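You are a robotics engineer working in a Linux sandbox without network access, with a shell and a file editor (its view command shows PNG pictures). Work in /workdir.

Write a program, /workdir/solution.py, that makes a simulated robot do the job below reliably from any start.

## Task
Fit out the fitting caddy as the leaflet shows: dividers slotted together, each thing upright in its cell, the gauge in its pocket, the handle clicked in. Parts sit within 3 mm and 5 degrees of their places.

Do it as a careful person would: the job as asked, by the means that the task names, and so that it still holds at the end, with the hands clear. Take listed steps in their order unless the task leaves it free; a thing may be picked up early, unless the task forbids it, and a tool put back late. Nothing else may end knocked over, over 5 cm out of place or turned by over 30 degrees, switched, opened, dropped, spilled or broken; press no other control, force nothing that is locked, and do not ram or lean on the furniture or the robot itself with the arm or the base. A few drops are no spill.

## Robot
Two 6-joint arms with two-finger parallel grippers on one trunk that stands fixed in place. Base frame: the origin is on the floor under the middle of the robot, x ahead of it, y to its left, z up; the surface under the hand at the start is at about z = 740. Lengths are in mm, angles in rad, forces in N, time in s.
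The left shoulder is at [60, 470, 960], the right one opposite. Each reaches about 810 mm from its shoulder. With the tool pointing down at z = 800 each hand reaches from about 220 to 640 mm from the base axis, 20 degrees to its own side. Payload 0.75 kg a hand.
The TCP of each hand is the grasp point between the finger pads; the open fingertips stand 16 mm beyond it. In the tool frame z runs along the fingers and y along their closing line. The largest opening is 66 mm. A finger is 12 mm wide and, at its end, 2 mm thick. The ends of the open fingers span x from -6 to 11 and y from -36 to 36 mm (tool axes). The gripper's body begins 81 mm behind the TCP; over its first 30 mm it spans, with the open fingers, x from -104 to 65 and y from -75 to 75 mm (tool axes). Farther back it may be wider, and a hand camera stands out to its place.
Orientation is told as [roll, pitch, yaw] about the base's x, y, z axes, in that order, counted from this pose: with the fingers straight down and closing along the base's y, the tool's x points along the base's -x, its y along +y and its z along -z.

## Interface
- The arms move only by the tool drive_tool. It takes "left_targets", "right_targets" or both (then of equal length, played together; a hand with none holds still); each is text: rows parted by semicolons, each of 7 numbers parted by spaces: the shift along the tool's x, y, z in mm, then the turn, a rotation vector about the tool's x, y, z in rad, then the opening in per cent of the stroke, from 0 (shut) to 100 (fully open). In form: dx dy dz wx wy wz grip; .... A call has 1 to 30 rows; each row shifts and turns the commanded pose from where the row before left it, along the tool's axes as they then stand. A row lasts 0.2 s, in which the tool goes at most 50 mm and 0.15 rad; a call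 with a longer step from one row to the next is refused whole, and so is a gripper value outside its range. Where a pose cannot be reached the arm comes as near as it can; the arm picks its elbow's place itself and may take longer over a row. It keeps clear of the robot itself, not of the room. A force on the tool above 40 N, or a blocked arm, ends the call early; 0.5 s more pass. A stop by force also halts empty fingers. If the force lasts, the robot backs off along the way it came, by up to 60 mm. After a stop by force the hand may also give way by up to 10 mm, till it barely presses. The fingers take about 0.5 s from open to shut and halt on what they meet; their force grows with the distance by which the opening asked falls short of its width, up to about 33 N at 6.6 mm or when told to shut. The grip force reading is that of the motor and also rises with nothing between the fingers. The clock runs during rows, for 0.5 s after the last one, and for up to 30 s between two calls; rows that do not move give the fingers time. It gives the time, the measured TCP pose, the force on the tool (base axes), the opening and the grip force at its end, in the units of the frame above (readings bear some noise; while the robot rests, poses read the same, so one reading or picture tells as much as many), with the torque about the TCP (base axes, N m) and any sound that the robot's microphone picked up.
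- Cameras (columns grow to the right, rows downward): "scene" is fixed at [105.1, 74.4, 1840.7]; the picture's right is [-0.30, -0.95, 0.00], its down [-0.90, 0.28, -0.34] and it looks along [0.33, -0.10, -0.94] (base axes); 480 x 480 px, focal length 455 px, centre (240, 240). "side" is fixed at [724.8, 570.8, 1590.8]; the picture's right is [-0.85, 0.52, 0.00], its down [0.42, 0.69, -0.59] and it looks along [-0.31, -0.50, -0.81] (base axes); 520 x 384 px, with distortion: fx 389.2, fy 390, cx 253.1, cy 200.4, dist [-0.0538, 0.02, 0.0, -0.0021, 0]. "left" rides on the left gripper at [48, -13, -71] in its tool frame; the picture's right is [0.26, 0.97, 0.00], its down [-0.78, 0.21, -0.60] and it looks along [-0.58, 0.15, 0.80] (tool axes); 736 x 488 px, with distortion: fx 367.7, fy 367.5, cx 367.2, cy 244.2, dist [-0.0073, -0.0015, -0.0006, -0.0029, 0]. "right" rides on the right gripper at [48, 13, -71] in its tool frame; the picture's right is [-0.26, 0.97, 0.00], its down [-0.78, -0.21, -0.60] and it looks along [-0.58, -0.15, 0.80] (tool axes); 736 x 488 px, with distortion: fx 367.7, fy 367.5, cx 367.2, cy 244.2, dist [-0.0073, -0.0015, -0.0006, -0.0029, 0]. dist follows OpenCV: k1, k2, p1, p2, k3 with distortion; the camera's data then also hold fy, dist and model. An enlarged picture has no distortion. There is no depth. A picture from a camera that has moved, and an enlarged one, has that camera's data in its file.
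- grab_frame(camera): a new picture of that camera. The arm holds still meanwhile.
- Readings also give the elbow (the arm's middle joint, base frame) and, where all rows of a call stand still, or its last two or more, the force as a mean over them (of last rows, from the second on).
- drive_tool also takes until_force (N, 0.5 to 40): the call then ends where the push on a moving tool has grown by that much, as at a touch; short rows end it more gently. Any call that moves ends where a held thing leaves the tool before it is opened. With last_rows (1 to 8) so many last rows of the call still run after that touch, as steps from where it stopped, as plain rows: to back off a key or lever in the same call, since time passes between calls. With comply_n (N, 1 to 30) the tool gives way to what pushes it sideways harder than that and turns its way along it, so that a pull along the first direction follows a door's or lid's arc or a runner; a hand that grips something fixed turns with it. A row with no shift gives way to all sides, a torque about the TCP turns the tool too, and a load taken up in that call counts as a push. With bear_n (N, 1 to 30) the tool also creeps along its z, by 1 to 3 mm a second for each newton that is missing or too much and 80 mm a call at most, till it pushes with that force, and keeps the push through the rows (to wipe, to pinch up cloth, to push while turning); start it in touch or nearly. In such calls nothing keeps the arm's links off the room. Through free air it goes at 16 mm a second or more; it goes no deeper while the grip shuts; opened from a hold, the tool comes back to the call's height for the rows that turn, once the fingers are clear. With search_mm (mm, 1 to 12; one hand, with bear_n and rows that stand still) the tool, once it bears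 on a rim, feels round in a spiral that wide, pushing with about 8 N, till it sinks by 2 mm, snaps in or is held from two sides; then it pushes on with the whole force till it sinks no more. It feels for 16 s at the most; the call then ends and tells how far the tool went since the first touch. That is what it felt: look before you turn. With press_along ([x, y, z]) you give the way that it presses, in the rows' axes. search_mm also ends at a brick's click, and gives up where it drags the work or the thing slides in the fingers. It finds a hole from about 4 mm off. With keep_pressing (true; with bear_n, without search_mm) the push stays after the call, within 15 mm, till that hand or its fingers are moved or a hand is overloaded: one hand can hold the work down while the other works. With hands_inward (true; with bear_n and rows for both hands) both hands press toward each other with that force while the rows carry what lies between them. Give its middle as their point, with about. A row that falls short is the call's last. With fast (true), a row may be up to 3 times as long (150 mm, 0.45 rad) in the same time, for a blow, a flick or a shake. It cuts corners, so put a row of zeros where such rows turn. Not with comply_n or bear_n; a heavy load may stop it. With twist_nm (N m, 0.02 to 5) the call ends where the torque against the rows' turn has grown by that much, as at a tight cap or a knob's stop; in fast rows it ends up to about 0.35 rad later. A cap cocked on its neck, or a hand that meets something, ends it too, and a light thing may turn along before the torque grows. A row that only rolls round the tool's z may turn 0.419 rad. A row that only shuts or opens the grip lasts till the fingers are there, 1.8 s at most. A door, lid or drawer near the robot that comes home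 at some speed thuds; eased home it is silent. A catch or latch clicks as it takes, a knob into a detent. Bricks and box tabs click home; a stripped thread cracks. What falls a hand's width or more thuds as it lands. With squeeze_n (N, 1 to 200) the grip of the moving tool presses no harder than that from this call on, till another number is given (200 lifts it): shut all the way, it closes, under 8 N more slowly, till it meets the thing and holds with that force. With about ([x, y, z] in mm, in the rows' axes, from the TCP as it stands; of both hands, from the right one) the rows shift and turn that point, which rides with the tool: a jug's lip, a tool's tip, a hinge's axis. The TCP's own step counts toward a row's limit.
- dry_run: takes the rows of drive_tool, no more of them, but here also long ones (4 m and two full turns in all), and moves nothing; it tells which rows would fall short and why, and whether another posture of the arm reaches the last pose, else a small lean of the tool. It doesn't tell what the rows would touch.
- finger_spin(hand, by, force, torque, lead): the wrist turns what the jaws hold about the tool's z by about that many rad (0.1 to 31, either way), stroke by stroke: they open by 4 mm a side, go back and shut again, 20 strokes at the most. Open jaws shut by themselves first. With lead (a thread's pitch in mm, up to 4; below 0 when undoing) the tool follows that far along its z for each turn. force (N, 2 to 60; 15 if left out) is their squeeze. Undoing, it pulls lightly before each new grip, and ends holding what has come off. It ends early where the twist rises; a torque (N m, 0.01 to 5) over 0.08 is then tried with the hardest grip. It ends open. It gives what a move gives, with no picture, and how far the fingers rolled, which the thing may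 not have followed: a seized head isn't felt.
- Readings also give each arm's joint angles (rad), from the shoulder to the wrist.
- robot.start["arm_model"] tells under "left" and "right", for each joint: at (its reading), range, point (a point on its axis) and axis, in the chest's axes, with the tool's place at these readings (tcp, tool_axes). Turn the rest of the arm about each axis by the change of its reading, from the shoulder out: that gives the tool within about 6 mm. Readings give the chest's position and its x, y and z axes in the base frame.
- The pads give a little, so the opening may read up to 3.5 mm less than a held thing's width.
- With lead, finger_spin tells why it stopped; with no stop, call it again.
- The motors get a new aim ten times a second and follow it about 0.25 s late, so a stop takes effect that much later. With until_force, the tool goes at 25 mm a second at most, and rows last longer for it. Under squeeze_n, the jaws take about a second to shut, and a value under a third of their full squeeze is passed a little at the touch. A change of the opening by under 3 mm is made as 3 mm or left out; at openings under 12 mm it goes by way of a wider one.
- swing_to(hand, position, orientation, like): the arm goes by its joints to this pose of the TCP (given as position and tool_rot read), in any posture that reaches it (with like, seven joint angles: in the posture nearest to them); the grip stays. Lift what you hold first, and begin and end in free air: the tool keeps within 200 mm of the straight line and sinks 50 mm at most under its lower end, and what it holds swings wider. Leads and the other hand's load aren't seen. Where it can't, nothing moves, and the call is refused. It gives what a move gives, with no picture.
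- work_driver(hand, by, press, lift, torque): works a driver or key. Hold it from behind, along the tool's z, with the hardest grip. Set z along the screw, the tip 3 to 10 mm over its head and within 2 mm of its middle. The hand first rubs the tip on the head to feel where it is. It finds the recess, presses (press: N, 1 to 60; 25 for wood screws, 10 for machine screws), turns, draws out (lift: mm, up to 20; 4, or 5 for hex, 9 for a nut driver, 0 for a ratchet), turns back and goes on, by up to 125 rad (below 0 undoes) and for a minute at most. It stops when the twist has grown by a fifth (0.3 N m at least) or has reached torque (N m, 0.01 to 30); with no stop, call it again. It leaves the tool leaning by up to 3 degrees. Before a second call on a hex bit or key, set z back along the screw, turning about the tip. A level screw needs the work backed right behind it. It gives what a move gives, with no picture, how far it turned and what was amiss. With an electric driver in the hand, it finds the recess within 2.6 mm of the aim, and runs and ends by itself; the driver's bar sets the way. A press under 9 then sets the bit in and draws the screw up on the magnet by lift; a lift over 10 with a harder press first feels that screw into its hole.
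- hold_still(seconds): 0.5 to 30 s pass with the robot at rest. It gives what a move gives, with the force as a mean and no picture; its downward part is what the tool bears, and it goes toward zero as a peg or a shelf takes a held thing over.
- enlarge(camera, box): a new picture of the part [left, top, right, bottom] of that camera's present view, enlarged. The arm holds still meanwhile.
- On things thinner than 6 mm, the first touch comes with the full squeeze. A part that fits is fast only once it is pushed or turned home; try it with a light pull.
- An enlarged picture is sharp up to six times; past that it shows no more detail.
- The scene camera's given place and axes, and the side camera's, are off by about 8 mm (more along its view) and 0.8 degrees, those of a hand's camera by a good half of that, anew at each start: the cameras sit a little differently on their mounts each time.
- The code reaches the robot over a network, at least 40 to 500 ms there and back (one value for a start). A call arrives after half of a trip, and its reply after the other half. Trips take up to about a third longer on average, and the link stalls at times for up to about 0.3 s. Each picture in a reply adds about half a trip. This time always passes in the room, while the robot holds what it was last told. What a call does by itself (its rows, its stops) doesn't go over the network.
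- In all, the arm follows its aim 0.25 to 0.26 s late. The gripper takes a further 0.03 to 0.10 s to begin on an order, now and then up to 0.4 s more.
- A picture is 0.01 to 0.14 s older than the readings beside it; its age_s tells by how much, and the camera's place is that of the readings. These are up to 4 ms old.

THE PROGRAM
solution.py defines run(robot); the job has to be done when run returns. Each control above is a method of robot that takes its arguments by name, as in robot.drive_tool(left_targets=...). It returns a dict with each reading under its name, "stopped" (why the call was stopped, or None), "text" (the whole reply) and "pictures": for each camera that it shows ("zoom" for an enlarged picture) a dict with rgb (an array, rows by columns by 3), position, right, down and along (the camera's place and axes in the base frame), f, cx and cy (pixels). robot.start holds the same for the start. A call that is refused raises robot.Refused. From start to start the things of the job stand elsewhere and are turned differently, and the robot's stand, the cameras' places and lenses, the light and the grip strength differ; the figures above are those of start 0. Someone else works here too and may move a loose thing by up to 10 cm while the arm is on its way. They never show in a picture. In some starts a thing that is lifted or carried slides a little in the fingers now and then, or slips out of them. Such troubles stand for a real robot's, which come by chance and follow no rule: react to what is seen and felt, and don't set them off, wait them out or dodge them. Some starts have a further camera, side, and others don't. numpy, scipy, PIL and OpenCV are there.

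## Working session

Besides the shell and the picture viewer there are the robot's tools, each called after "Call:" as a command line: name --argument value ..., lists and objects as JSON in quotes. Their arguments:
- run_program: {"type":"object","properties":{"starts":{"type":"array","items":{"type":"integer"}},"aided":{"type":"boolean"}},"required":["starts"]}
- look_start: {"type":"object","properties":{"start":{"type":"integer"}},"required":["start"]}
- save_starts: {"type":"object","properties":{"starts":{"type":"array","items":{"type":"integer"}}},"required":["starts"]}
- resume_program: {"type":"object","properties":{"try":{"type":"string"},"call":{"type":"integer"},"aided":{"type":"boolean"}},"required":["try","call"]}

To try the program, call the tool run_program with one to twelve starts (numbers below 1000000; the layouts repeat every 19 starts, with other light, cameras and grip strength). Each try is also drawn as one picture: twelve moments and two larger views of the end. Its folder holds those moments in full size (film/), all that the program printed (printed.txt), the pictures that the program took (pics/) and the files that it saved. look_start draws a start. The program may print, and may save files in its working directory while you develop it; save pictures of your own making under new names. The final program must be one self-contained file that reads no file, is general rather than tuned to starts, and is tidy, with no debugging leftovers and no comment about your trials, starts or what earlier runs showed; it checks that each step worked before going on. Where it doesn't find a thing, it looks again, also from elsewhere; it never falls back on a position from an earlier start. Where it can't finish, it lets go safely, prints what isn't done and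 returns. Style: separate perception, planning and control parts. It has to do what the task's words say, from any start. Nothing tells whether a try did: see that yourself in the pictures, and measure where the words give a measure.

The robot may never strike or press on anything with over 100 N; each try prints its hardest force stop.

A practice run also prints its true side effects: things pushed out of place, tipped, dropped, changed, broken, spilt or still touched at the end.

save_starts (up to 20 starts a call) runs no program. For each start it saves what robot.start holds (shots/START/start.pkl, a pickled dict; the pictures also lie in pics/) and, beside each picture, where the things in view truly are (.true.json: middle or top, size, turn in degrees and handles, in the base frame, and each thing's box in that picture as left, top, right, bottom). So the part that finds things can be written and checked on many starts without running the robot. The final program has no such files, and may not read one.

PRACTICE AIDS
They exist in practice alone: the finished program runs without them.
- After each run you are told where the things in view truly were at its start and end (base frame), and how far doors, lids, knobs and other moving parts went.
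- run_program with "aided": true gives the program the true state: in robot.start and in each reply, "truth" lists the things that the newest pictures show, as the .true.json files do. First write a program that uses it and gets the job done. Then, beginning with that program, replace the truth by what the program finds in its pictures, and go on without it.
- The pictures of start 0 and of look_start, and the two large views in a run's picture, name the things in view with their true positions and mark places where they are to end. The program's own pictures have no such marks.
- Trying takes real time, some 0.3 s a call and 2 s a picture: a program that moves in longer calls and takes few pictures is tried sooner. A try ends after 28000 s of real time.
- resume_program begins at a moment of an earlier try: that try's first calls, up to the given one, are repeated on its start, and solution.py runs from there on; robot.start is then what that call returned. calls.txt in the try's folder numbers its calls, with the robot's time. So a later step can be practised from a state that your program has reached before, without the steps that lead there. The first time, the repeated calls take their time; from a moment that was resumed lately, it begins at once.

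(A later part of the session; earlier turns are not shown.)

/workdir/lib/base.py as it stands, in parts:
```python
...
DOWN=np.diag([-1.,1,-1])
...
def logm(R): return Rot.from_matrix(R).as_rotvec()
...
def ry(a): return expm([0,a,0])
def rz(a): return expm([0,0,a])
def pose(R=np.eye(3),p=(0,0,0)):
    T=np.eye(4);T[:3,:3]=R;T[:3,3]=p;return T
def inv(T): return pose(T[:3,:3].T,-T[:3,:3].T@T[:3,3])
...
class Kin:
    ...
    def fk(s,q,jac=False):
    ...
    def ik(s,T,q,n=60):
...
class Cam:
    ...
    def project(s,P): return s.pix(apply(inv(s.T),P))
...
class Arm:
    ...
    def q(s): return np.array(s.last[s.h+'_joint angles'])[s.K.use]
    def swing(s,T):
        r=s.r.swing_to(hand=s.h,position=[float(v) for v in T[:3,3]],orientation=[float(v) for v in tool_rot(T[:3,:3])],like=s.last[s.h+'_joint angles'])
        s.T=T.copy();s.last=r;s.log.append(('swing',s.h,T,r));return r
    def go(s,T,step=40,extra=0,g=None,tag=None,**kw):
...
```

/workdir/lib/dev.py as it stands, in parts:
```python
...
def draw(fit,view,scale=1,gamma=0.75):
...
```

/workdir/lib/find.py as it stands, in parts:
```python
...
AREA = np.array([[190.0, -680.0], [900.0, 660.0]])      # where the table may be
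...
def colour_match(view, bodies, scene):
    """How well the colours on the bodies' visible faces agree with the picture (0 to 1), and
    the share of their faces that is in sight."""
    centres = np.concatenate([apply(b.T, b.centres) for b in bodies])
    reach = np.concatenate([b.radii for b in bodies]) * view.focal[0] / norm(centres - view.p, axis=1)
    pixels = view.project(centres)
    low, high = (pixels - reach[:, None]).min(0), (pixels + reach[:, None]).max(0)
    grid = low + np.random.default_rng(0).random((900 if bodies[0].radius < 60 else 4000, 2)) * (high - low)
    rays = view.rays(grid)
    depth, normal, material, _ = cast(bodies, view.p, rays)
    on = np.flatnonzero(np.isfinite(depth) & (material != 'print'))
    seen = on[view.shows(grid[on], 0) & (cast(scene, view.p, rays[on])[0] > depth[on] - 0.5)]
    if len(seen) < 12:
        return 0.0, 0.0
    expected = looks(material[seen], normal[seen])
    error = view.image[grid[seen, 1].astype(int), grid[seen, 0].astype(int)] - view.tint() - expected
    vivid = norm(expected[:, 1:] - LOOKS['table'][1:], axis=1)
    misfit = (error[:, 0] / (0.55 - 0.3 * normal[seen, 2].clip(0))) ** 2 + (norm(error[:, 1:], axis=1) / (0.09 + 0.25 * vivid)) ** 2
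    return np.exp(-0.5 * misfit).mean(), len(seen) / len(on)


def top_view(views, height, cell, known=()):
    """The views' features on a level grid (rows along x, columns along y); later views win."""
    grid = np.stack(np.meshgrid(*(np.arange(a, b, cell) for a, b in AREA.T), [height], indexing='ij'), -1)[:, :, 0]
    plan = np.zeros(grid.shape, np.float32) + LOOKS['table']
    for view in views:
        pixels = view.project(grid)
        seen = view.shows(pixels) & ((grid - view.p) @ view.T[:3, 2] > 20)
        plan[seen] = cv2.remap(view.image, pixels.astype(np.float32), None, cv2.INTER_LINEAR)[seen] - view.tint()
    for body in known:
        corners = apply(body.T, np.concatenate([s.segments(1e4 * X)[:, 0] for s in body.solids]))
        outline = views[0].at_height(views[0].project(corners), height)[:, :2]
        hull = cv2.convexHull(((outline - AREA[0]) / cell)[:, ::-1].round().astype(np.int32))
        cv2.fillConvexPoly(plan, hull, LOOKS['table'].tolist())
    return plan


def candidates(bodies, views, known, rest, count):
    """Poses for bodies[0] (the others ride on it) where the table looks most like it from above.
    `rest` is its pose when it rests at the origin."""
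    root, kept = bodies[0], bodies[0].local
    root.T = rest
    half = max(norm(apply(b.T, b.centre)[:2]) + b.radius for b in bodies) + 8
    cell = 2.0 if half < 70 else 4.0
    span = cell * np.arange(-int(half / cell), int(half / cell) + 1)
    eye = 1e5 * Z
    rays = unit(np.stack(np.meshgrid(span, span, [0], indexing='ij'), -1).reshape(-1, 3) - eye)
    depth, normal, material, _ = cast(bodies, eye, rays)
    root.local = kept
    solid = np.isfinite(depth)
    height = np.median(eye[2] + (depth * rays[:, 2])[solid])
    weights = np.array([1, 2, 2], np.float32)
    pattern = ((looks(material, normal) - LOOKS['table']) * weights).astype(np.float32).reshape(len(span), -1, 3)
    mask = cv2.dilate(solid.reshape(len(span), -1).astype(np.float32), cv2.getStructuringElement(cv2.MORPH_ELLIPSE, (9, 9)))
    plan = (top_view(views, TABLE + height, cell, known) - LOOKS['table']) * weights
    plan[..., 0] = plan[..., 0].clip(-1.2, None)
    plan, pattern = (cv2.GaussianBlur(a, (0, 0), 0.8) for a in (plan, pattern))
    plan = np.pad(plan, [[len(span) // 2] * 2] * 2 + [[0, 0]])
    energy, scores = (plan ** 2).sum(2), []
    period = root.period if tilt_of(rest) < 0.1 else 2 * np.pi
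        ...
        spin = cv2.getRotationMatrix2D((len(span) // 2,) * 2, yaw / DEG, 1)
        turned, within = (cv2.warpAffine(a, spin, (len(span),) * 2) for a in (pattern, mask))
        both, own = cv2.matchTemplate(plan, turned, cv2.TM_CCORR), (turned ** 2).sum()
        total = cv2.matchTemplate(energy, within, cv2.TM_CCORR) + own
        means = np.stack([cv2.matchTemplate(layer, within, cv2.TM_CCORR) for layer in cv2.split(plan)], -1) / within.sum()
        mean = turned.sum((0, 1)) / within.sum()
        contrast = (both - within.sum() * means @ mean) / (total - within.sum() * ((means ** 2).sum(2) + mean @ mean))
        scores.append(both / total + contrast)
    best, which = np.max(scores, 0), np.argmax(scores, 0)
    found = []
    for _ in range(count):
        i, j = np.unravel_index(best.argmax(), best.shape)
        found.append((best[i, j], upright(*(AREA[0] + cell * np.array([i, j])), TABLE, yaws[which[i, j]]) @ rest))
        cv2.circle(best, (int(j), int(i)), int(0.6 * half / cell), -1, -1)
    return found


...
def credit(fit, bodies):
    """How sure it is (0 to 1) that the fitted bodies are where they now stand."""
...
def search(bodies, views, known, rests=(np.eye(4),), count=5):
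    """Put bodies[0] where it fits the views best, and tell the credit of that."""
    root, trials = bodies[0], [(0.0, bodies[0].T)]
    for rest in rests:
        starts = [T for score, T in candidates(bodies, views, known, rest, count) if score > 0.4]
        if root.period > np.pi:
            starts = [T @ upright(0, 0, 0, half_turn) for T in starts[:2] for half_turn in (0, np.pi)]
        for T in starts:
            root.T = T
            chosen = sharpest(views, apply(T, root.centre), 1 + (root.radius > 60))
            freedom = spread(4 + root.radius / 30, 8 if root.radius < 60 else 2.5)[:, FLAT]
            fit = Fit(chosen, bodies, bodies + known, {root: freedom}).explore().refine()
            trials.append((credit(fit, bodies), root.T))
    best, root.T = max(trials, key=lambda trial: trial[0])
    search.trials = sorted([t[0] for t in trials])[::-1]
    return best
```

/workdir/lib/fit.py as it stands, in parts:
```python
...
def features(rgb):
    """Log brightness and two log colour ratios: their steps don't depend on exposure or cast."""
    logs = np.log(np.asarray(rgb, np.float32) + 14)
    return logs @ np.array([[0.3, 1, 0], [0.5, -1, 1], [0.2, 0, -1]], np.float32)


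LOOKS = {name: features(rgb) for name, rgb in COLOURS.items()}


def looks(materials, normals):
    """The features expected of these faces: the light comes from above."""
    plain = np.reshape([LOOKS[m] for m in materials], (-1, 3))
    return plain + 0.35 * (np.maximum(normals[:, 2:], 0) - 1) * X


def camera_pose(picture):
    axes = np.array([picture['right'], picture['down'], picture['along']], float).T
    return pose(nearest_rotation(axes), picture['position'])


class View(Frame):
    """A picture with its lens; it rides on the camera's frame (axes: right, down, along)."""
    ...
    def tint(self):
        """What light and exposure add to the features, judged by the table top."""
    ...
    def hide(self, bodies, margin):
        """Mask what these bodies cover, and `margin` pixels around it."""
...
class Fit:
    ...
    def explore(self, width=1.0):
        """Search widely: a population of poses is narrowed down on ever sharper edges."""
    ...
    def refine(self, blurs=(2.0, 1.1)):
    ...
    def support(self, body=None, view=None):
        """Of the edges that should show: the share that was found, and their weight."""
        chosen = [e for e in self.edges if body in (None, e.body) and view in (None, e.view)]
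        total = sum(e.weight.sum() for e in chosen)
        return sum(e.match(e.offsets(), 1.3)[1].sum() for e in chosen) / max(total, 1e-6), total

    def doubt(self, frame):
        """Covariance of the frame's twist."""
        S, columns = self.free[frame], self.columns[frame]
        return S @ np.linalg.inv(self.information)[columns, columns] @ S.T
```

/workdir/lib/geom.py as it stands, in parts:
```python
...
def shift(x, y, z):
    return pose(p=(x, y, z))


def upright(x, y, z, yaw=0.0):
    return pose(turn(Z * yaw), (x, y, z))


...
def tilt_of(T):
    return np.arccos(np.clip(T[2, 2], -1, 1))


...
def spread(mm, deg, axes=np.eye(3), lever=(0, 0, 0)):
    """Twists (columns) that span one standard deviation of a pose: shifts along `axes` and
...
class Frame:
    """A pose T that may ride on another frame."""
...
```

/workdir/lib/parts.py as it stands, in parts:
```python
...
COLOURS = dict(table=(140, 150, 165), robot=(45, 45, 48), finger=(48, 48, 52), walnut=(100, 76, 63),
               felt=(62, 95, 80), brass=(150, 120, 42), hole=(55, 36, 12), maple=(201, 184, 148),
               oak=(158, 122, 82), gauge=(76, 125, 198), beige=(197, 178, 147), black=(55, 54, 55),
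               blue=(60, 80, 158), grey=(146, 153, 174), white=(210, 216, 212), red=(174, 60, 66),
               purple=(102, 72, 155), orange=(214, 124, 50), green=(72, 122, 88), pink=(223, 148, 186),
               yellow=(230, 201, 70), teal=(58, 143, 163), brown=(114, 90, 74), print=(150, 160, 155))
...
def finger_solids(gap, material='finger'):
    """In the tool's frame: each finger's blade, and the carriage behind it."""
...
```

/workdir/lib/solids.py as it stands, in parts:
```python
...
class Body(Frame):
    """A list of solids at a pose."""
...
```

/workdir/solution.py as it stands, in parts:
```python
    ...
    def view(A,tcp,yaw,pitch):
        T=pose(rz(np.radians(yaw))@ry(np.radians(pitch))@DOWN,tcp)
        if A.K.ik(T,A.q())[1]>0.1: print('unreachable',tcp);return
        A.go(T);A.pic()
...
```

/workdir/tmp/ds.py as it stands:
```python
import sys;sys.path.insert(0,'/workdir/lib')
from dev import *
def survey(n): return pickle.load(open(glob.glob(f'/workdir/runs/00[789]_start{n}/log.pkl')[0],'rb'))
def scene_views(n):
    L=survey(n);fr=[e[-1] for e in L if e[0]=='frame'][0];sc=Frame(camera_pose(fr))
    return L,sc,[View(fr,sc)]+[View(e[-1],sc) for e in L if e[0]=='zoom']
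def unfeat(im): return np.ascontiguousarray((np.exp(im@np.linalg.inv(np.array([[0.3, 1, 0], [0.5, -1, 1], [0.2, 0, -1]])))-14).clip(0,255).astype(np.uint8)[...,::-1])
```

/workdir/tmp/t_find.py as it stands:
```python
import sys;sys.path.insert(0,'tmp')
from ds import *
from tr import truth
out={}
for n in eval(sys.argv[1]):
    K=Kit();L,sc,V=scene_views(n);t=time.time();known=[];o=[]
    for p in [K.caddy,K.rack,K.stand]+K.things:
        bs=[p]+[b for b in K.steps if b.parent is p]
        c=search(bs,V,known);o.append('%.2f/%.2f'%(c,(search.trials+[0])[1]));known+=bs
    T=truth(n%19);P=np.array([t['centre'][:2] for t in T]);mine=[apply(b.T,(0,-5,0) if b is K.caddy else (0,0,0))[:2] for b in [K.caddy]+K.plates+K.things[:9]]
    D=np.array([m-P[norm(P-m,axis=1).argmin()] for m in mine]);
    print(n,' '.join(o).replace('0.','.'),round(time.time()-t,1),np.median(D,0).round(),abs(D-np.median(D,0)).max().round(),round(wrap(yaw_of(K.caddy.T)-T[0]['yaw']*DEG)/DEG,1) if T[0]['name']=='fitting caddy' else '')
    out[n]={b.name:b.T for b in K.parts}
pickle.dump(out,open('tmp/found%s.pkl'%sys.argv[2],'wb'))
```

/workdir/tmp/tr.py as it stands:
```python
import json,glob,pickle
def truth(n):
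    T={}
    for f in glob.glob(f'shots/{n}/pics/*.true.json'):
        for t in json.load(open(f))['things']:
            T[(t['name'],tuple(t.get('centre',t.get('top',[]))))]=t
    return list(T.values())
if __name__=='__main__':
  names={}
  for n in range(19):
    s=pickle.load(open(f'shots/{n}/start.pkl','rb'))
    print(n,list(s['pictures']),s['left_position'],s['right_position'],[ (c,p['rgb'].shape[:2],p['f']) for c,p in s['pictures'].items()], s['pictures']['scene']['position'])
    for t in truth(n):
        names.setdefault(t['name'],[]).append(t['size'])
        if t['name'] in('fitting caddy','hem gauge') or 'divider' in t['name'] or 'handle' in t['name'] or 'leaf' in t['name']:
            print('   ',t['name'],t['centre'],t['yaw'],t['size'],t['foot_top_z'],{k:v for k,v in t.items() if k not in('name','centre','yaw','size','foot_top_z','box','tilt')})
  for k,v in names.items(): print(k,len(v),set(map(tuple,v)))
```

View /workdir/tmp/a.png

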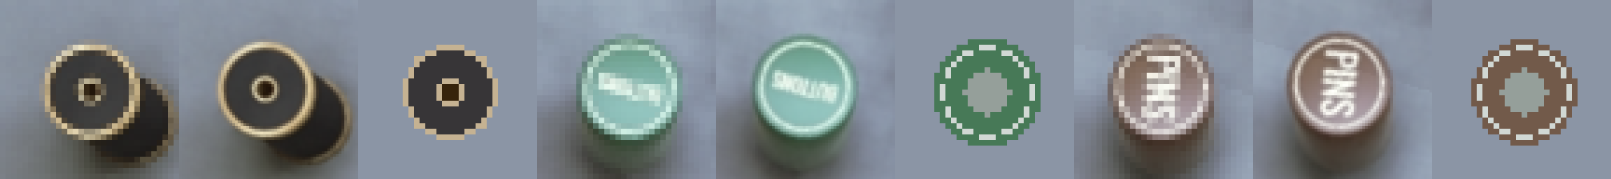

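```bash
cd /workdir && python - <<'E'
s=open('lib/fit.py').read()
s=s.replace("LOOKS = {name: features(rgb) for name, rgb in COLOURS.items()}","TABLE_LOOK = features(COLOURS['table'])")
a=s.index("def looks(");b=s.index("def camera_pose")
s=s[:a]+'''def looks(materials, normals, glare=0.0):
    """The features expected of these faces: the light comes from above, and may glare."""
    up = np.maximum(normals[:, 2:], 0)
    rgb = np.reshape([COLOURS[m] for m in materials], (-1, 3))
    return features(rgb + glare * up * (240 - rgb)) + 0.35 * (up - 1) * X


'''+s[b:]
s=s.replace("LOOKS['table']","TABLE_LOOK")
open('lib/fit.py','w').write(s)
s=open('lib/find.py').read()
s=s.replace("LOOKS['table']","TABLE_LOOK")
a=s.index("    expected = looks(material[seen]");b=s.index("def top_view")
s=s[:a]+'''    found = view.image[grid[seen, 1].astype(int), grid[seen, 0].astype(int)] - view.tint()
    matches = []
    for glare in (0, 0.15, 0.35):
        expected = looks(material[seen], normal[seen], glare)
        error, vivid = found - expected, norm(expected[:, 1:] - TABLE_LOOK[1:], axis=1)
        misfit = (error[:, 0] / (0.55 - 0.3 * normal[seen, 2].clip(0))) ** 2 + (norm(error[:, 1:], axis=1) / (0.09 + 0.25 * vivid)) ** 2
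        matches.append(np.exp(-0.5 * misfit).mean() * (1 - glare / 2))
    return max(matches), len(seen) / len(on)


'''+s[b:]
s=s.replace("cell = 2.0 if half < 70 else 4.0","cell = 1.3 if half < 70 else 4.0")
a=s.index("    weights = np.array([1, 2, 2]");b=s.index("    best, which")
s=s[:a]+'''    pattern = looks(material, normal).astype(np.float32).reshape(len(span), -1, 3)
    pattern = np.log(cv2.GaussianBlur(np.exp(2 * pattern), (0, 0), 0.8)) / 2
    plan = top_view(views, TABLE + height, cell, known)
    mask = cv2.dilate(solid.reshape(len(span), -1).astype(np.float32), cv2.getStructuringElement(cv2.MORPH_ELLIPSE, (7, 7)))
    period = root.period if tilt_of(rest) < 0.1 else 2 * np.pi
    yaws = np.arange(0, max(period, 0.01), min(4.5 * cell / half, 0.3))
    scores = 0
    for share, detail in ((0.4, False), (0.6, True)):
        a, b = ((layer - (cv2.GaussianBlur(layer, (0, 0), 2.2) if detail else TABLE_LOOK)) * np.float32([1, 2, 2])
                for layer in (plan, pattern))
        a = np.pad(a, [[len(span) // 2] * 2] * 2 + [[0, 0]])
        energy, layers = (a * a).sum(2), []
        for yaw in yaws:
            spin = cv2.getRotationMatrix2D((len(span) // 2,) * 2, yaw / DEG, 1)
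            turned, within = (cv2.warpAffine(c, spin, mask.shape) for c in (b * mask[..., None], mask))
            layers.append(2 * cv2.matchTemplate(a, turned, cv2.TM_CCORR)
                          / (cv2.matchTemplate(energy, within, cv2.TM_CCORR) + (turned ** 2).sum()))
        scores += share * np.array(layers)
'''+s[b:]
s=s.replace("if score > 0.4]","if score > 0.3]")
open('lib/find.py','w').write(s)
E
export OMP_NUM_THREADS=1 OPENBLAS_NUM_THREADS=1; python tmp/t_find.py "range(19,28)" a > tmp/o1 & python tmp/t_find.py "range(28,38)" b; wait; cat tmp/o1
```

```text
28 .39/.35 .56/.50 .62/.37 .68/.41 .61/.43 .66/.42 .57/.40 .67/.27 .68/.00 .66/.32 .56/.03 .75/.00 .73/.00 .70/.00 .46/.29 14.0 [-1. -1.] 4.0 -0.6
29 .48/.41 .59/.45 .39/.32 .70/.39 .64/.40 .68/.35 .52/.40 .67/.26 .64/.00 .62/.36 .48/.00 .75/.00 .77/.18 .69/.16 .55/.23 14.5 [ 8. 23.] 8.0 -0.6
30 .56/.47 .64/.53 .66/.30 .69/.48 .41/.39 .68/.44 .62/.37 .42/.30 .66/.00 .58/.20 .53/.00 .76/.00 .80/.00 .74/.15 .56/.29 14.8 [-8. -7.] 6.0 -0.7
31 .39/.33 .51/.43 .29/.23 .72/.45 .59/.37 .68/.49 .58/.33 .63/.28 .69/.00 .66/.36 .35/.04 .75/.00 .70/.15 .71/.15 .46/.22 14.2 [ 7. 11.] 3.0 -0.1
32 .56/.47 .61/.50 .72/.37 .69/.42 .68/.42 .67/.42 .60/.33 .69/.29 .68/.00 .68/.33 .51/.00 .75/.00 .74/.00 .68/.12 .61/.25 15.0 [ 8. -1.] 3.0 0.2
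33 .54/.49 .58/.49 .47/.47 .67/.46 .63/.40 .67/.41 .59/.37 .67/.28 .67/.00 .70/.37 .55/.00 .78/.00 .83/.19 .71/.17 .55/.26 15.0 [-1. 11.] 10.0 -0.1
34 .59/.51 .65/.51 .72/.24 .70/.39 .70/.43 .70/.39 .55/.35 .70/.28 .68/.00 .67/.32 .53/.00 .79/.00 .75/.00 .73/.17 .54/.19 13.9 [-8.  2.] 7.0 1.1
35 .42/.36 .44/.39 .48/.44 .68/.44 .62/.42 .64/.39 .60/.35 .63/.30 .64/.00 .59/.32 .38/.00 .76/.00 .68/.17 .61/.00 .52/.16 16.0 [17. -7.] 8.0 -0.4
36 .53/.45 .54/.43 .67/.35 .73/.42 .71/.39 .71/.45 .60/.31 .71/.28 .72/.19 .79/.23 .54/.18 .84/.00 .84/.14 .74/.00 .59/.27 14.6 [-12.  -3.] 11.0 -0.3
37 .46/.41 .51/.43 .66/.35 .70/.42 .54/.46 .68/.37 .53/.33 .68/.27 .66/.00 .68/.29 .56/.00 .70/.00 .73/.00 .61/.00 .54/.26 15.1 [14.  1.] 5.0 -1.1
19 .41/.36 .50/.44 .64/.28 .68/.42 .63/.39 .70/.45 .58/.32 .69/.27 .68/.00 .66/.23 .52/.00 .77/.00 .74/.00 .77/.22 .66/.22 14.9 [ 8. 17.] 2.0 0.3
20 .45/.42 .57/.45 .68/.32 .71/.43 .67/.38 .74/.52 .64/.32 .70/.29 .71/.18 .59/.21 .52/.04 .79/.00 .79/.00 .78/.18 .51/.27 14.5 [-5.  5.] 5.0 0.1
21 .53/.47 .64/.53 .68/.54 .72/.42 .68/.42 .69/.38 .58/.34 .67/.28 .69/.00 .65/.37 .53/.12 .75/.00 .79/.09 .71/.00 .57/.21 14.2 [ 6. 17.] 5.0 -0.6
22 .60/.52 .65/.48 .73/.43 .73/.43 .69/.39 .71/.48 .58/.33 .71/.24 .63/.00 .67/.22 .55/.00 .76/.00 .82/.00 .80/.23 .62/.34 14.5 [-3. 25.] 3.0 0.1
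23 .61/.51 .67/.53 .73/.33 .71/.42 .71/.37 .73/.43 .62/.35 .71/.28 .73/.17 .75/.33 .60/.14 .81/.00 .84/.16 .79/.09 .61/.14 14.5 [-11.  -3.] 4.0 0.6
24 .51/.44 .59/.47 .70/.33 .68/.42 .63/.41 .68/.43 .64/.38 .66/.29 .66/.00 .62/.36 .53/.00 .74/.00 .76/.00 .74/.00 .64/.25 14.5 [-2. 12.] 5.0 0.1
25 .41/.33 .21/.21 .68/.31 .68/.42 .66/.38 .61/.39 .54/.37 .67/.32 .66/.00 .65/.31 .42/.00 .76/.00 .72/.08 .72/.12 .54/.16 14.8 [-3. -4.] 127.0 -0.0
26 .56/.48 .62/.51 .70/.33 .70/.41 .67/.41 .69/.42 .53/.36 .68/.30 .72/.00 .71/.20 .52/.00 .78/.00 .81/.09 .74/.17 .61/.25 14.0 [ 3. -7.] 6.0 -0.9
27 .61/.53 .59/.51 .70/.32 .73/.43 .67/.38 .71/.41 .60/.32 .68/.27 .66/.00 .72/.38 .58/.15 .82/.00 .82/.08 .79/.10 .65/.27 15.3 [10. 28.] 3.0 0.2
```

```bash
cd /workdir && python - <<'E'
s=open('lib/find.py').read()
s=s.replace("for share, detail in ((0.4, False), (0.6, True)):","for share, detail in ((0.4, False), (0.6, True)) if half < 70 else ((1.0, False),):")
a=s.index("    grid = np.stack(np.meshgrid(*(np.arange(a, b, cell)");b=s.index("    for body in known:")
s=s[:a]+'''    coarse = (np.arange(a + 3.5 * cell, b, 8 * cell) for a, b in AREA.T)
    grid = np.stack(np.meshgrid(*coarse, [height], indexing='ij'), -1)[:, :, 0]
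    plan = np.zeros((8 * grid.shape[0], 8 * grid.shape[1], 3), np.float32) + TABLE_LOOK
    for view in views:
        pixels = np.where((grid - view.p) @ view.T[:3, 2:3] > 20, view.project(grid), -1e5)
        pixels = cv2.resize(pixels.astype(np.float32), None, fx=8, fy=8)
        seen = cv2.remap(1 - view.hidden, pixels, None, cv2.INTER_NEAREST)[..., None] > 0
        np.copyto(plan, cv2.remap(view.image - view.tint(), pixels, None, cv2.INTER_LINEAR, borderMode=cv2.BORDER_REPLICATE), where=seen)
'''+s[b:]
open('lib/find.py','w').write(s)
E
cat > solution.py <<'E'
import sys;sys.path.insert(0,'/workdir/lib')
from base import *
def run(robot):
    LOG=[('start',robot.start)]
    L=Arm(robot,'left',LOG);R=Arm(robot,'right',LOG)
    R.swing(pose(rz(1.2)@DOWN,[130,-260,1080]))
    T=pose(rz(np.radians(-45))@ry(np.radians(-15))@DOWN,[385,110,900])
    L.swing(T);q0=L.K.ik(T,L.q())[0]
    def at(q,pic=True):
        r=L.go(L.K.fk(q));p=robot.grab_frame(camera='left')['pictures']['left'] if pic else None
        LOG.append(('s',q.copy(),L.q(),r['left_ft_force'],r['left_torque'],p))
    for j in range(6):
        e=np.eye(6)[j];step=[2,4,4,3,3,3][j]*1e-3
        at(q0-12*step*e,False)
        for k in list(range(-5,6))+list(range(4,-9,-1)): at(q0+k*step*e)
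        at(q0,False)
    rng=np.random.default_rng(0)
    for i in range(40):
        at(q0+rng.normal(size=6)*[.012,.025,.025,.02,.02,.02],i%2==0)
    pickle.dump([e for e in LOG if e[0] in('s','start')],open('log.pkl','wb'))
E
export OMP_NUM_THREADS=1 OPENBLAS_NUM_THREADS=1; python tmp/t_find.py "(25,29,31)" c > tmp/o1 & python tmp/t_find.py "(33,35)" c; wait; cat tmp/o1
```

```text
33 .54/.49 .58/.49 .70/.45 .67/.46 .63/.40 .67/.41 .59/.36 .67/.28 .67/.00 .70/.37 .55/.00 .78/.00 .83/.09 .71/.17 .55/.26 9.7 [-1. 11.] 10.0 -0.1
35 .42/.36 .44/.39 .53/.47 .68/.44 .62/.42 .64/.39 .60/.35 .63/.30 .64/.00 .59/.32 .38/.00 .76/.00 .68/.00 .61/.00 .52/.22 9.3 [17. -7.] 8.0 -0.4
25 .41/.33 .52/.41 .68/.27 .68/.42 .66/.38 .61/.39 .54/.37 .68/.32 .66/.00 .65/.31 .42/.00 .76/.00 .72/.00 .72/.12 .55/.17 9.7 [-1. -3.] 3.0 -0.0
29 .48/.41 .59/.45 .59/.30 .70/.39 .64/.40 .68/.35 .52/.40 .67/.26 .64/.00 .62/.36 .48/.00 .75/.00 .77/.00 .69/.16 .55/.23 9.4 [ 8. 23.] 8.0 -0.6
31 .39/.33 .51/.43 .56/.27 .72/.45 .59/.37 .68/.49 .58/.33 .63/.28 .69/.00 .66/.36 .35/.04 .75/.00 .70/.00 .71/.15 .46/.15 9.2 [ 7. 11.] 3.0 -0.1
```

Call:
run_program --starts '[31]'

```text
start 31: the program ran to its end; ended at 206 s after 362 calls; force stops 0; side effects: none; picture: runs/010_start31/film.png
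truly, at the start (base frame, mm): fitting caddy middle [415.0, 77.0, 758.0], turned -86.0 degrees; long divider middle [496.0, 363.0, 760.0], turned -70.0 degrees; long divider middle [615.0, 406.0, 760.0], turned -70.0 degrees; short divider middle [457.0, 349.0, 760.0], turned -70.0 degrees; short divider middle [536.0, 377.0, 760.0], turned -70.0 degrees; short divider middle [575.0, 392.0, 760.0], turned -70.0 degrees; hem gauge middle [417.0, 335.0, 762.0], turned -70.0 degrees; thread reel middle [531.0, -408.0, 767.0], turned 8.0 degrees; thread reel middle [475.0, -250.0, 767.0], turned 102.0 degrees; thread reel middle [382.0, -430.0, 767.0], turned -110.0 degrees; thread reel middle [637.0, -166.0, 767.0], turned -119.0 degrees; thread reel middle [314.0, -175.0, 767.0], turned 3.0 degrees; thread reel middle [615.0, -454.0, 767.0], turned -167.0 degrees; needle case middle [322.0, -463.0, 768.0], turned -75.0 degrees; button pot middle [506.0, -102.0, 764.0], turned -89.0 degrees; pincushion middle [555.0, -241.0, 765.0], turned 59.0 degrees
truly, at the end (base frame, mm): fitting caddy middle [415.0, 77.0, 758.0], turned -86.0 degrees; long divider middle [496.0, 363.0, 760.0], turned -70.0 degrees; long divider middle [615.0, 406.0, 760.0], turned -70.0 degrees; short divider middle [457.0, 349.0, 760.0], turned -70.0 degrees; short divider middle [536.0, 377.0, 760.0], turned -70.0 degrees; short divider middle [575.0, 392.0, 760.0], turned -70.0 degrees; hem gauge middle [417.0, 335.0, 762.0], turned -70.0 degrees; thread reel middle [531.0, -408.0, 767.0], turned 8.0 degrees; thread reel middle [475.0, -250.0, 767.0], turned 102.0 degrees; thread reel middle [382.0, -430.0, 767.0], turned -110.0 degrees; thread reel middle [637.0, -166.0, 767.0],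 turned -119.0 degrees; thread reel middle [314.0, -175.0, 767.0], turned 3.0 degrees; thread reel middle [615.0, -454.0, 767.0], turned -167.0 degrees; needle case middle [322.0, -463.0, 768.0], turned -75.0 degrees; button pot middle [506.0, -102.0, 764.0], turned -89.0 degrees; pincushion middle [555.0, -241.0, 765.0], turned 59.0 degrees
```

```bash
cd /workdir && cat > tmp/t_fric.py <<'E'
import sys;sys.path.insert(0,'tmp')
from ds import *
import base
L=pickle.load(open('runs/010_start31/log.pkl','rb'));Kn=base.Kin(L[0][1],'left');S=L[1:]
K=Kit();K.caddy.T=upright(415,77,740,-86*DEG)@shift(0,5,0)
rows=[];off=None
for e in S:
    tq=np.full(6,np.nan)
    if e[5] is not None:
        Tr=Kn.fk(e[2]);hand=Frame(Tr);v=View(e[5],Frame(camera_pose(e[5]),hand));v.hide([Body('f',finger_solids(66,'robot'),Tr)],25)
        if off is None:
            f=Fit([v],[K.caddy],[K.caddy],{hand:spread(6,2.5)}).explore().refine();off=inv(Tr)@hand.T;print(f.support(),np.sqrt(np.diag(f.doubt(hand)))*[1,1,1,1e3,1e3,1e3]);im=draw(f,v)
        hand.T=Tr@off
        f=Fit([v],[K.caddy],[K.caddy],{hand:spread(3,1)}).explore(.7).refine()
        tq=Kn.ik(hand.T@inv(off),e[2],60)[0]
    rows.append((e[1],e[2],tq,e[3],e[4]))
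pickle.dump(rows,open('tmp/fric.pkl','wb'));cv2.imwrite('tmp/b.png',im)
q0=rows[25][0];print(q0)
for j in range(6):
    R=rows[26*j:26*j+26]
    for nm,k in(('cmd ',0),('read',1),('true',2)): print(j,nm,' '.join('%5.1f'%(1e3*(r[k][j]-q0[j])) for r in R[1:-1]))
E
python tmp/t_fric.py
```

```text
(np.float64(0.5863942148058381), np.float64(323.015197218463)) [0.672 0.714 0.506 3.819 4.244 2.499]
[ 0.843  0.36   1.647 -0.019  0.874  0.067]
0 cmd  -10.0  -8.0  -6.0  -4.0  -2.0   0.0   2.0   4.0   6.0   8.0  10.0   8.0   6.0   4.0   2.0   0.0  -2.0  -4.0  -6.0  -8.0 -10.0 -12.0 -14.0 -16.0
0 read -13.5 -11.5  -8.5  -6.5  -2.5  -2.5  -2.5   3.5   3.5   5.5   7.5   7.5   7.5   7.5   3.5   2.5   0.5  -2.5  -4.5  -6.5  -6.5 -11.5 -11.5 -15.5
0 true -13.2 -11.0  -8.1  -6.3  -1.9  -2.7  -1.9   3.9   3.9   5.4   7.2   7.2   7.2   7.1   3.4   2.7   1.1  -2.3  -3.7  -5.1  -5.6 -11.1 -10.6 -15.2
1 cmd  -20.0 -16.0 -12.0  -8.0  -4.0   0.0   4.0   8.0  12.0  16.0  20.0  16.0  12.0   8.0   4.0   0.0  -4.0  -8.0 -12.0 -16.0 -20.0 -24.0 -28.0 -32.0
1 read -18.4  -9.4  -9.4  -0.4  -0.4   2.6   6.6  16.6  16.6  19.6  25.6  26.6  26.6  26.6  26.6  26.6  26.6  26.6  19.6  16.6  14.6   7.6   4.6   0.6
1 true -18.0  -8.7  -9.1  -0.4  -0.2   3.8   7.0  18.0  17.1  20.3  27.3  28.0  27.8  27.4  27.3  27.3  27.9  27.6  21.5  17.2  14.5   6.8   4.0   0.7
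2 cmd  -20.0 -16.0 -12.0  -8.0  -4.0   0.0   4.0   8.0  12.0  16.0  20.0  16.0  12.0   8.0   4.0   0.0  -4.0  -8.0 -12.0 -16.0 -20.0 -24.0 -28.0 -32.0
2 read -14.6 -12.6  -7.6  -0.6   1.4   4.4   4.4  11.4  16.4  22.4  27.4  27.4  27.4  23.4  20.4  13.4  11.4   6.4   2.4   1.4  -7.6 -11.6 -12.6 -18.6
2 true -17.6 -14.1  -8.8  -1.5   1.1   4.8   4.4   9.1  12.6  18.9  22.8  20.8  21.1  17.8  16.9  10.8  10.4   6.1   2.8   1.2  -8.5 -13.3 -13.3 -21.1
3 cmd  -15.0 -12.0  -9.0  -6.0  -3.0   0.0   3.0   6.0   9.0  12.0  15.0  12.0   9.0   6.0   3.0   0.0  -3.0  -6.0  -9.0 -12.0 -15.0 -18.0 -21.0 -24.0
3 read -13.6 -10.6 -10.6 -10.6 -10.6 -10.6   2.4   2.4   5.4   7.4   9.4   9.4   9.4   9.4   5.4   5.4  -3.6  -3.6  -6.6  -8.6 -11.6 -15.6 -15.6 -22.6
3 true -15.4 -11.4 -11.8 -12.3 -11.6 -10.8   1.4   2.3   5.7   8.0  10.3  10.5  11.0  10.1   5.8   5.6  -4.3  -4.0  -6.3  -8.5 -12.9 -16.0 -16.0 -23.9
4 cmd  -15.0 -12.0  -9.0  -6.0  -3.0   0.0   3.0   6.0   9.0  12.0  15.0  12.0   9.0   6.0   3.0   0.0  -3.0  -6.0  -9.0 -12.0 -15.0 -18.0 -21.0 -24.0
4 read -27.9 -25.9  -4.9  -6.9  -6.9  -2.9  -2.9   2.1   4.1   9.1   9.1   9.1   9.1   7.1   7.1  -2.9  -2.9  -2.9  -2.9 -11.9 -11.9 -11.9 -18.9 -20.9
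4 true -28.0 -27.3  -5.3  -7.6  -6.9  -2.9  -3.1   4.9   6.6  12.8  12.7  12.1  12.4  10.7  10.7  -2.5  -2.2  -3.3  -2.5 -11.3 -11.1 -11.9 -18.5 -22.3
5 cmd  -15.0 -12.0  -9.0  -6.0  -3.0   0.0   3.0   6.0   9.0  12.0  15.0  12.0   9.0   6.0   3.0   0.0  -3.0  -6.0  -9.0 -12.0 -15.0 -18.0 -21.0 -24.0
5 read -19.8 -19.8 -19.8  -7.8  -7.8  -1.8  -1.8   1.2   1.2   5.2   5.2   5.2   5.2   5.2   5.2   5.2  -1.8  -1.8 -10.8 -10.8 -10.8 -17.8 -17.8 -17.8
5 true -17.9 -18.2 -18.3  -6.5  -7.7  -0.7  -0.5   2.9   2.2   5.8   5.0   4.2   4.3   4.1   5.7   5.8  -1.9  -2.0 -10.1 -10.2  -9.9 -16.5 -18.6 -16.9
```

```bash
cd /workdir && python - <<'E'
import pickle,numpy as np
np.set_printoptions(precision=1,suppress=True,linewidth=200)
R=pickle.load(open('tmp/fric.pkl','rb'))[155:]
C=np.array([r[0] for r in R])*1e3;Q=np.array([r[1] for r in R])*1e3;T=np.array([r[2] for r in R])*1e3
for j in range(6):
    d=C[1:,j]-Q[:-1,j];e=Q[1:,j]-C[1:,j];o=np.argsort(d)
    print(j,' '.join('%d:%.0f'%(a,b) for a,b in zip(d[o],e[o])))
print(np.nanstd(T-Q,0))
F=np.array([r[3] for r in R]);print(F.mean(0),F.std(0))
E
```

```text
0 -40:0 -34:-0 -33:-1 -26:2 -25:4 -19:1 -18:4 -16:-1 -15:3 -14:3 -12:1 -11:-1 -6:2 -5:2 -5:2 -5:4 -4:5 -4:3 -3:4 0:0 1:-1 1:0 2:-3 3:-3 3:-2 5:-5 7:-2 8:-5 10:-1 10:-3 15:-3 15:-3 16:-2 19:1 21:2 25:-2 25:-2 31:-1 32:3 33:-1
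1 -74:33 -68:32 -61:28 -56:30 -54:34 -51:33 -48:32 -40:32 -40:31 -40:33 -38:32 -37:32 -36:30 -36:36 -33:34 -32:32 -31:31 -29:30 -29:29 -27:30 -26:26 -21:22 -19:20 -17:18 -15:14 -9:12 -8:7 -7:7 -4:8 -1:7 0:6 3:5 6:5 6:8 6:4 9:7 27:5 30:8 35:4 38:3
2 -78:11 -53:15 -43:19 -39:26 -38:19 -37:17 -34:14 -32:19 -31:17 -30:18 -29:13 -28:12 -26:13 -24:19 -22:21 -21:17 -19:15 -15:15 -13:16 -13:12 -11:12 -9:8 -9:11 -8:6 -7:7 -2:7 0:-2 2:0 3:1 7:-5 11:-2 11:7 15:-6 18:3 22:1 25:1 29:2 33:-1 40:-4 59:1
3 -62:4 -41:4 -41:4 -39:7 -38:4 -33:5 -31:4 -28:3 -25:5 -25:6 -20:-0 -20:-1 -18:1 -18:7 -17:3 -17:1 -12:1 -8:4 -3:8 -1:1 1:-2 3:-2 5:-4 6:1 7:-6 12:-6 16:-4 19:-7 19:-5 22:-0 25:-6 26:-4 36:-4 38:-4 41:-3 42:-6 43:-8 43:-9 45:-6 53:-9
4 -87:5 -52:6 -28:6 -27:5 -27:4 -21:4 -20:2 -20:3 -19:6 -19:4 -15:-1 -14:10 -14:0 -11:1 -5:3 -4:-2 -1:1 0:1 0:1 1:3 1:-4 3:-3 6:1 6:-6 7:-8 8:-1 9:-10 11:-5 12:-9 12:-1 15:-4 18:-4 18:-5 19:1 24:-1 24:-2 25:-7 26:-2 42:-1 51:-8
5 -53:4 -52:1 -49:-0 -41:7 -38:6 -36:3 -32:4 -25:6 -19:-2 -17:-0 -16:4 -16:7 -12:2 -12:2 -6:-2 -6:4 -5:1 -2:5 0:-1 1:-4 3:4 10:-2 10:3 11:-8 11:-0 12:-1 13:-4 14:-0 14:-6 15:3 16:-1 17:-3 17:4 23:-7 27:-3 30:5 32:-8 34:-4 42:-3 49:4
[1.3 1.5 4.9 3.  6.  2.4]
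[ 0.6 -0.8 -2.2] [6.6 7.5 3.2]
```

```bash
cd /workdir
cat > solution.py <<'E'
import sys;sys.path.insert(0,'/workdir/lib')
from base import *
def path(A,Ts,**kw):
    rows=[]
    for T in Ts:
        D=inv(A.T)@T;rows.append(' '.join('%.6f'%v for v in (*D[:3,3],*logm(D[:3,:3]),A.g)));A.T=T
    A.last=A.r.drive_tool(**{A.h+'_targets':';'.join(rows)},**kw);return A.last
def run(robot):
    LOG=[]
    L=Arm(robot,'left',LOG);R=Arm(robot,'right',LOG)
    R.swing(pose(rz(1.2)@DOWN,[130,-260,1080]))
    T=pose(rz(np.radians(-45))@ry(np.radians(-15))@DOWN,[385,110,900])
    L.swing(T);q0=L.K.ik(T,L.q())[0];rng=np.random.default_rng(0)
    band=np.array([3,14,9,5,5,4])*1e-3
    for v in range(6):
        E=[]
        for i in range(16):
            q=q0+rng.normal(size=6)*[.012,.025,.025,.02,.02,.02];a=q-.035
            L.go(L.K.fk(a)) if v<2 else 0
            if v==0: qs=[q]
            if v==1: qs=[a+(q-a)*k/12 for k in range(1,13)]
            if v==2: qs=[q+band*(-1)**k*4*(1-k/16) for k in range(17)]
            if v==3: qs=[q+band*(-1)**(k//2)*2.5*(1-(k//2)/10) for k in range(21)]
            if v==4: qs=[q+band*(-1)**k*2.5*(1-k/28) for k in range(29)]
            if v==5: qs=[q+band*(-1)**k*3*(1-k/6) for k in range(7)]
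            path(L,[L.K.fk(x) for x in qs]);E.append(L.q()-q)
        E=np.array(E)*1e3;print(v,E.mean(0).round(1),E.std(0).round(1))
    # touch the table
    L.g=0
    for uf in (3,8):
        L.swing(pose(rz(-.3)@DOWN,[400,620,800]));L.go(pose(rz(-.3)@DOWN,[400,620,775]),tag='pre')
        r=L.go(pose(rz(-.3)@DOWN,[400,620,735]),step=2,until_force=uf,tag='touch');print(r['text'][:700] if uf==3 else r['left_position'])
        for k in range(2):
            r=path(L,[L.T]);print('still',r['left_position'],r['left_ft_force'])
        r=path(L,[pose(p=(0,0,20))@L.T]);print('up20',r['left_position'],r['left_ft_force'])
        r=path(L,[pose(p=(0,0,20))@L.T]);print('up20',r['left_position'],r['left_ft_force'])
        r=path(L,[pose(p=(0,0,-20))@L.T]);print('down20',r['left_position'],r['left_tool_rot'])
    L.swing(pose(rz(-.3)@DOWN,[400,620,800]))
    for z in range(775,738,-3): L.go(pose(rz(-.3)@DOWN,[400,620,z]),tag='z')
    L.swing(pose(rz(-.3)@DOWN,[400,620,800]))
E
```

```text
(no output)
```

Call:
run_program --starts '[19]'

```text
start 19: the program crashed; ended at 93 s after 67 calls; force stops 0; side effects: none; picture: runs/011_start19/film.png
truly, at the start (base frame, mm): fitting caddy middle [378.0, -10.0, 758.0], turned -90.0 degrees; long divider middle [398.0, 337.0, 760.0], turned -93.0 degrees; long divider middle [523.0, 330.0, 760.0], turned -93.0 degrees; short divider middle [356.0, 340.0, 760.0], turned -93.0 degrees; short divider middle [440.0, 335.0, 760.0], turned -93.0 degrees; short divider middle [482.0, 332.0, 760.0], turned -93.0 degrees; hem gauge middle [314.0, 342.0, 762.0], turned -93.0 degrees; thread reel middle [357.0, -408.0, 767.0], turned -155.0 degrees; thread reel middle [566.0, -157.0, 767.0], turned -180.0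 degrees; thread reel middle [590.0, -393.0, 767.0], turned -130.0 degrees; thread reel middle [293.0, -206.0, 767.0], turned -24.0 degrees; thread reel middle [597.0, -239.0, 767.0], turned -169.0 degrees; thread reel middle [587.0, -326.0, 767.0], turned -128.0 degrees; needle case middle [431.0, -409.0, 768.0], turned -86.0 degrees; button pot middle [450.0, -325.0, 764.0], turned -141.0 degrees; pincushion middle [344.0, -333.0, 765.0], turned 90.0 degrees
truly, at the end (base frame, mm): fitting caddy middle [378.0, -10.0, 758.0], turned -90.0 degrees; long divider middle [398.0, 337.0, 760.0], turned -93.0 degrees; long divider middle [523.0, 330.0, 760.0], turned -93.0 degrees; short divider middle [356.0, 340.0, 760.0], turned -93.0 degrees; short divider middle [440.0, 335.0, 760.0], turned -93.0 degrees; short divider middle [482.0, 332.0, 760.0], turned -93.0 degrees; hem gauge middle [314.0, 342.0, 762.0], turned -93.0 degrees; thread reel middle [357.0, -408.0, 767.0], turned -155.0 degrees; thread reel middle [566.0, -157.0, 767.0], turned -180.0 degrees; thread reel middle [590.0, -393.0, 767.0], turned -130.0 degrees; thread reel middle [293.0, -206.0, 767.0], turned -24.0 degrees; thread reel middle [597.0, -239.0, 767.0], turned -169.0 degrees; thread reel middle [587.0, -326.0, 767.0], turned -128.0 degrees; needle case middle [431.0, -409.0, 768.0], turned -86.0 degrees; button pot middle [450.0, -325.0, 764.0], turned -141.0 degrees; pincushion middle [344.0, -333.0, 765.0], turned 90.0 degrees
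0 [ 0.   5.7  1.9 -4.1 -5.  -2.3] [2.1 3.4 7.2 1.9 5.9 4.7]
1 [-1.6 -2.4 14.4 -3.1 -5.   1.1] [1.6 3.7 6.2 2.5 4.1 3.5]
Traceback (most recent call last):
  File "solution.py", line 26, in run
    path(L,[L.K.fk(x) for x in qs]);E.append(L.q()-q)
    ~~~~^^^^^^^^^^^^^^^^^^^^^^^^^^^
  File "solution.py", line 7, in path
    A.last=A.r.drive_tool(**{A.h+'_targets':';'.join(rows)},**kw);return A.last
           ~~~~~~~~~~~~~~^^^^^^^^^^^^^^^^^^^^^^^^^^^^^^^^^^^^^^^^
Refused: row 2 steps farther than a row can; nothing moved
```

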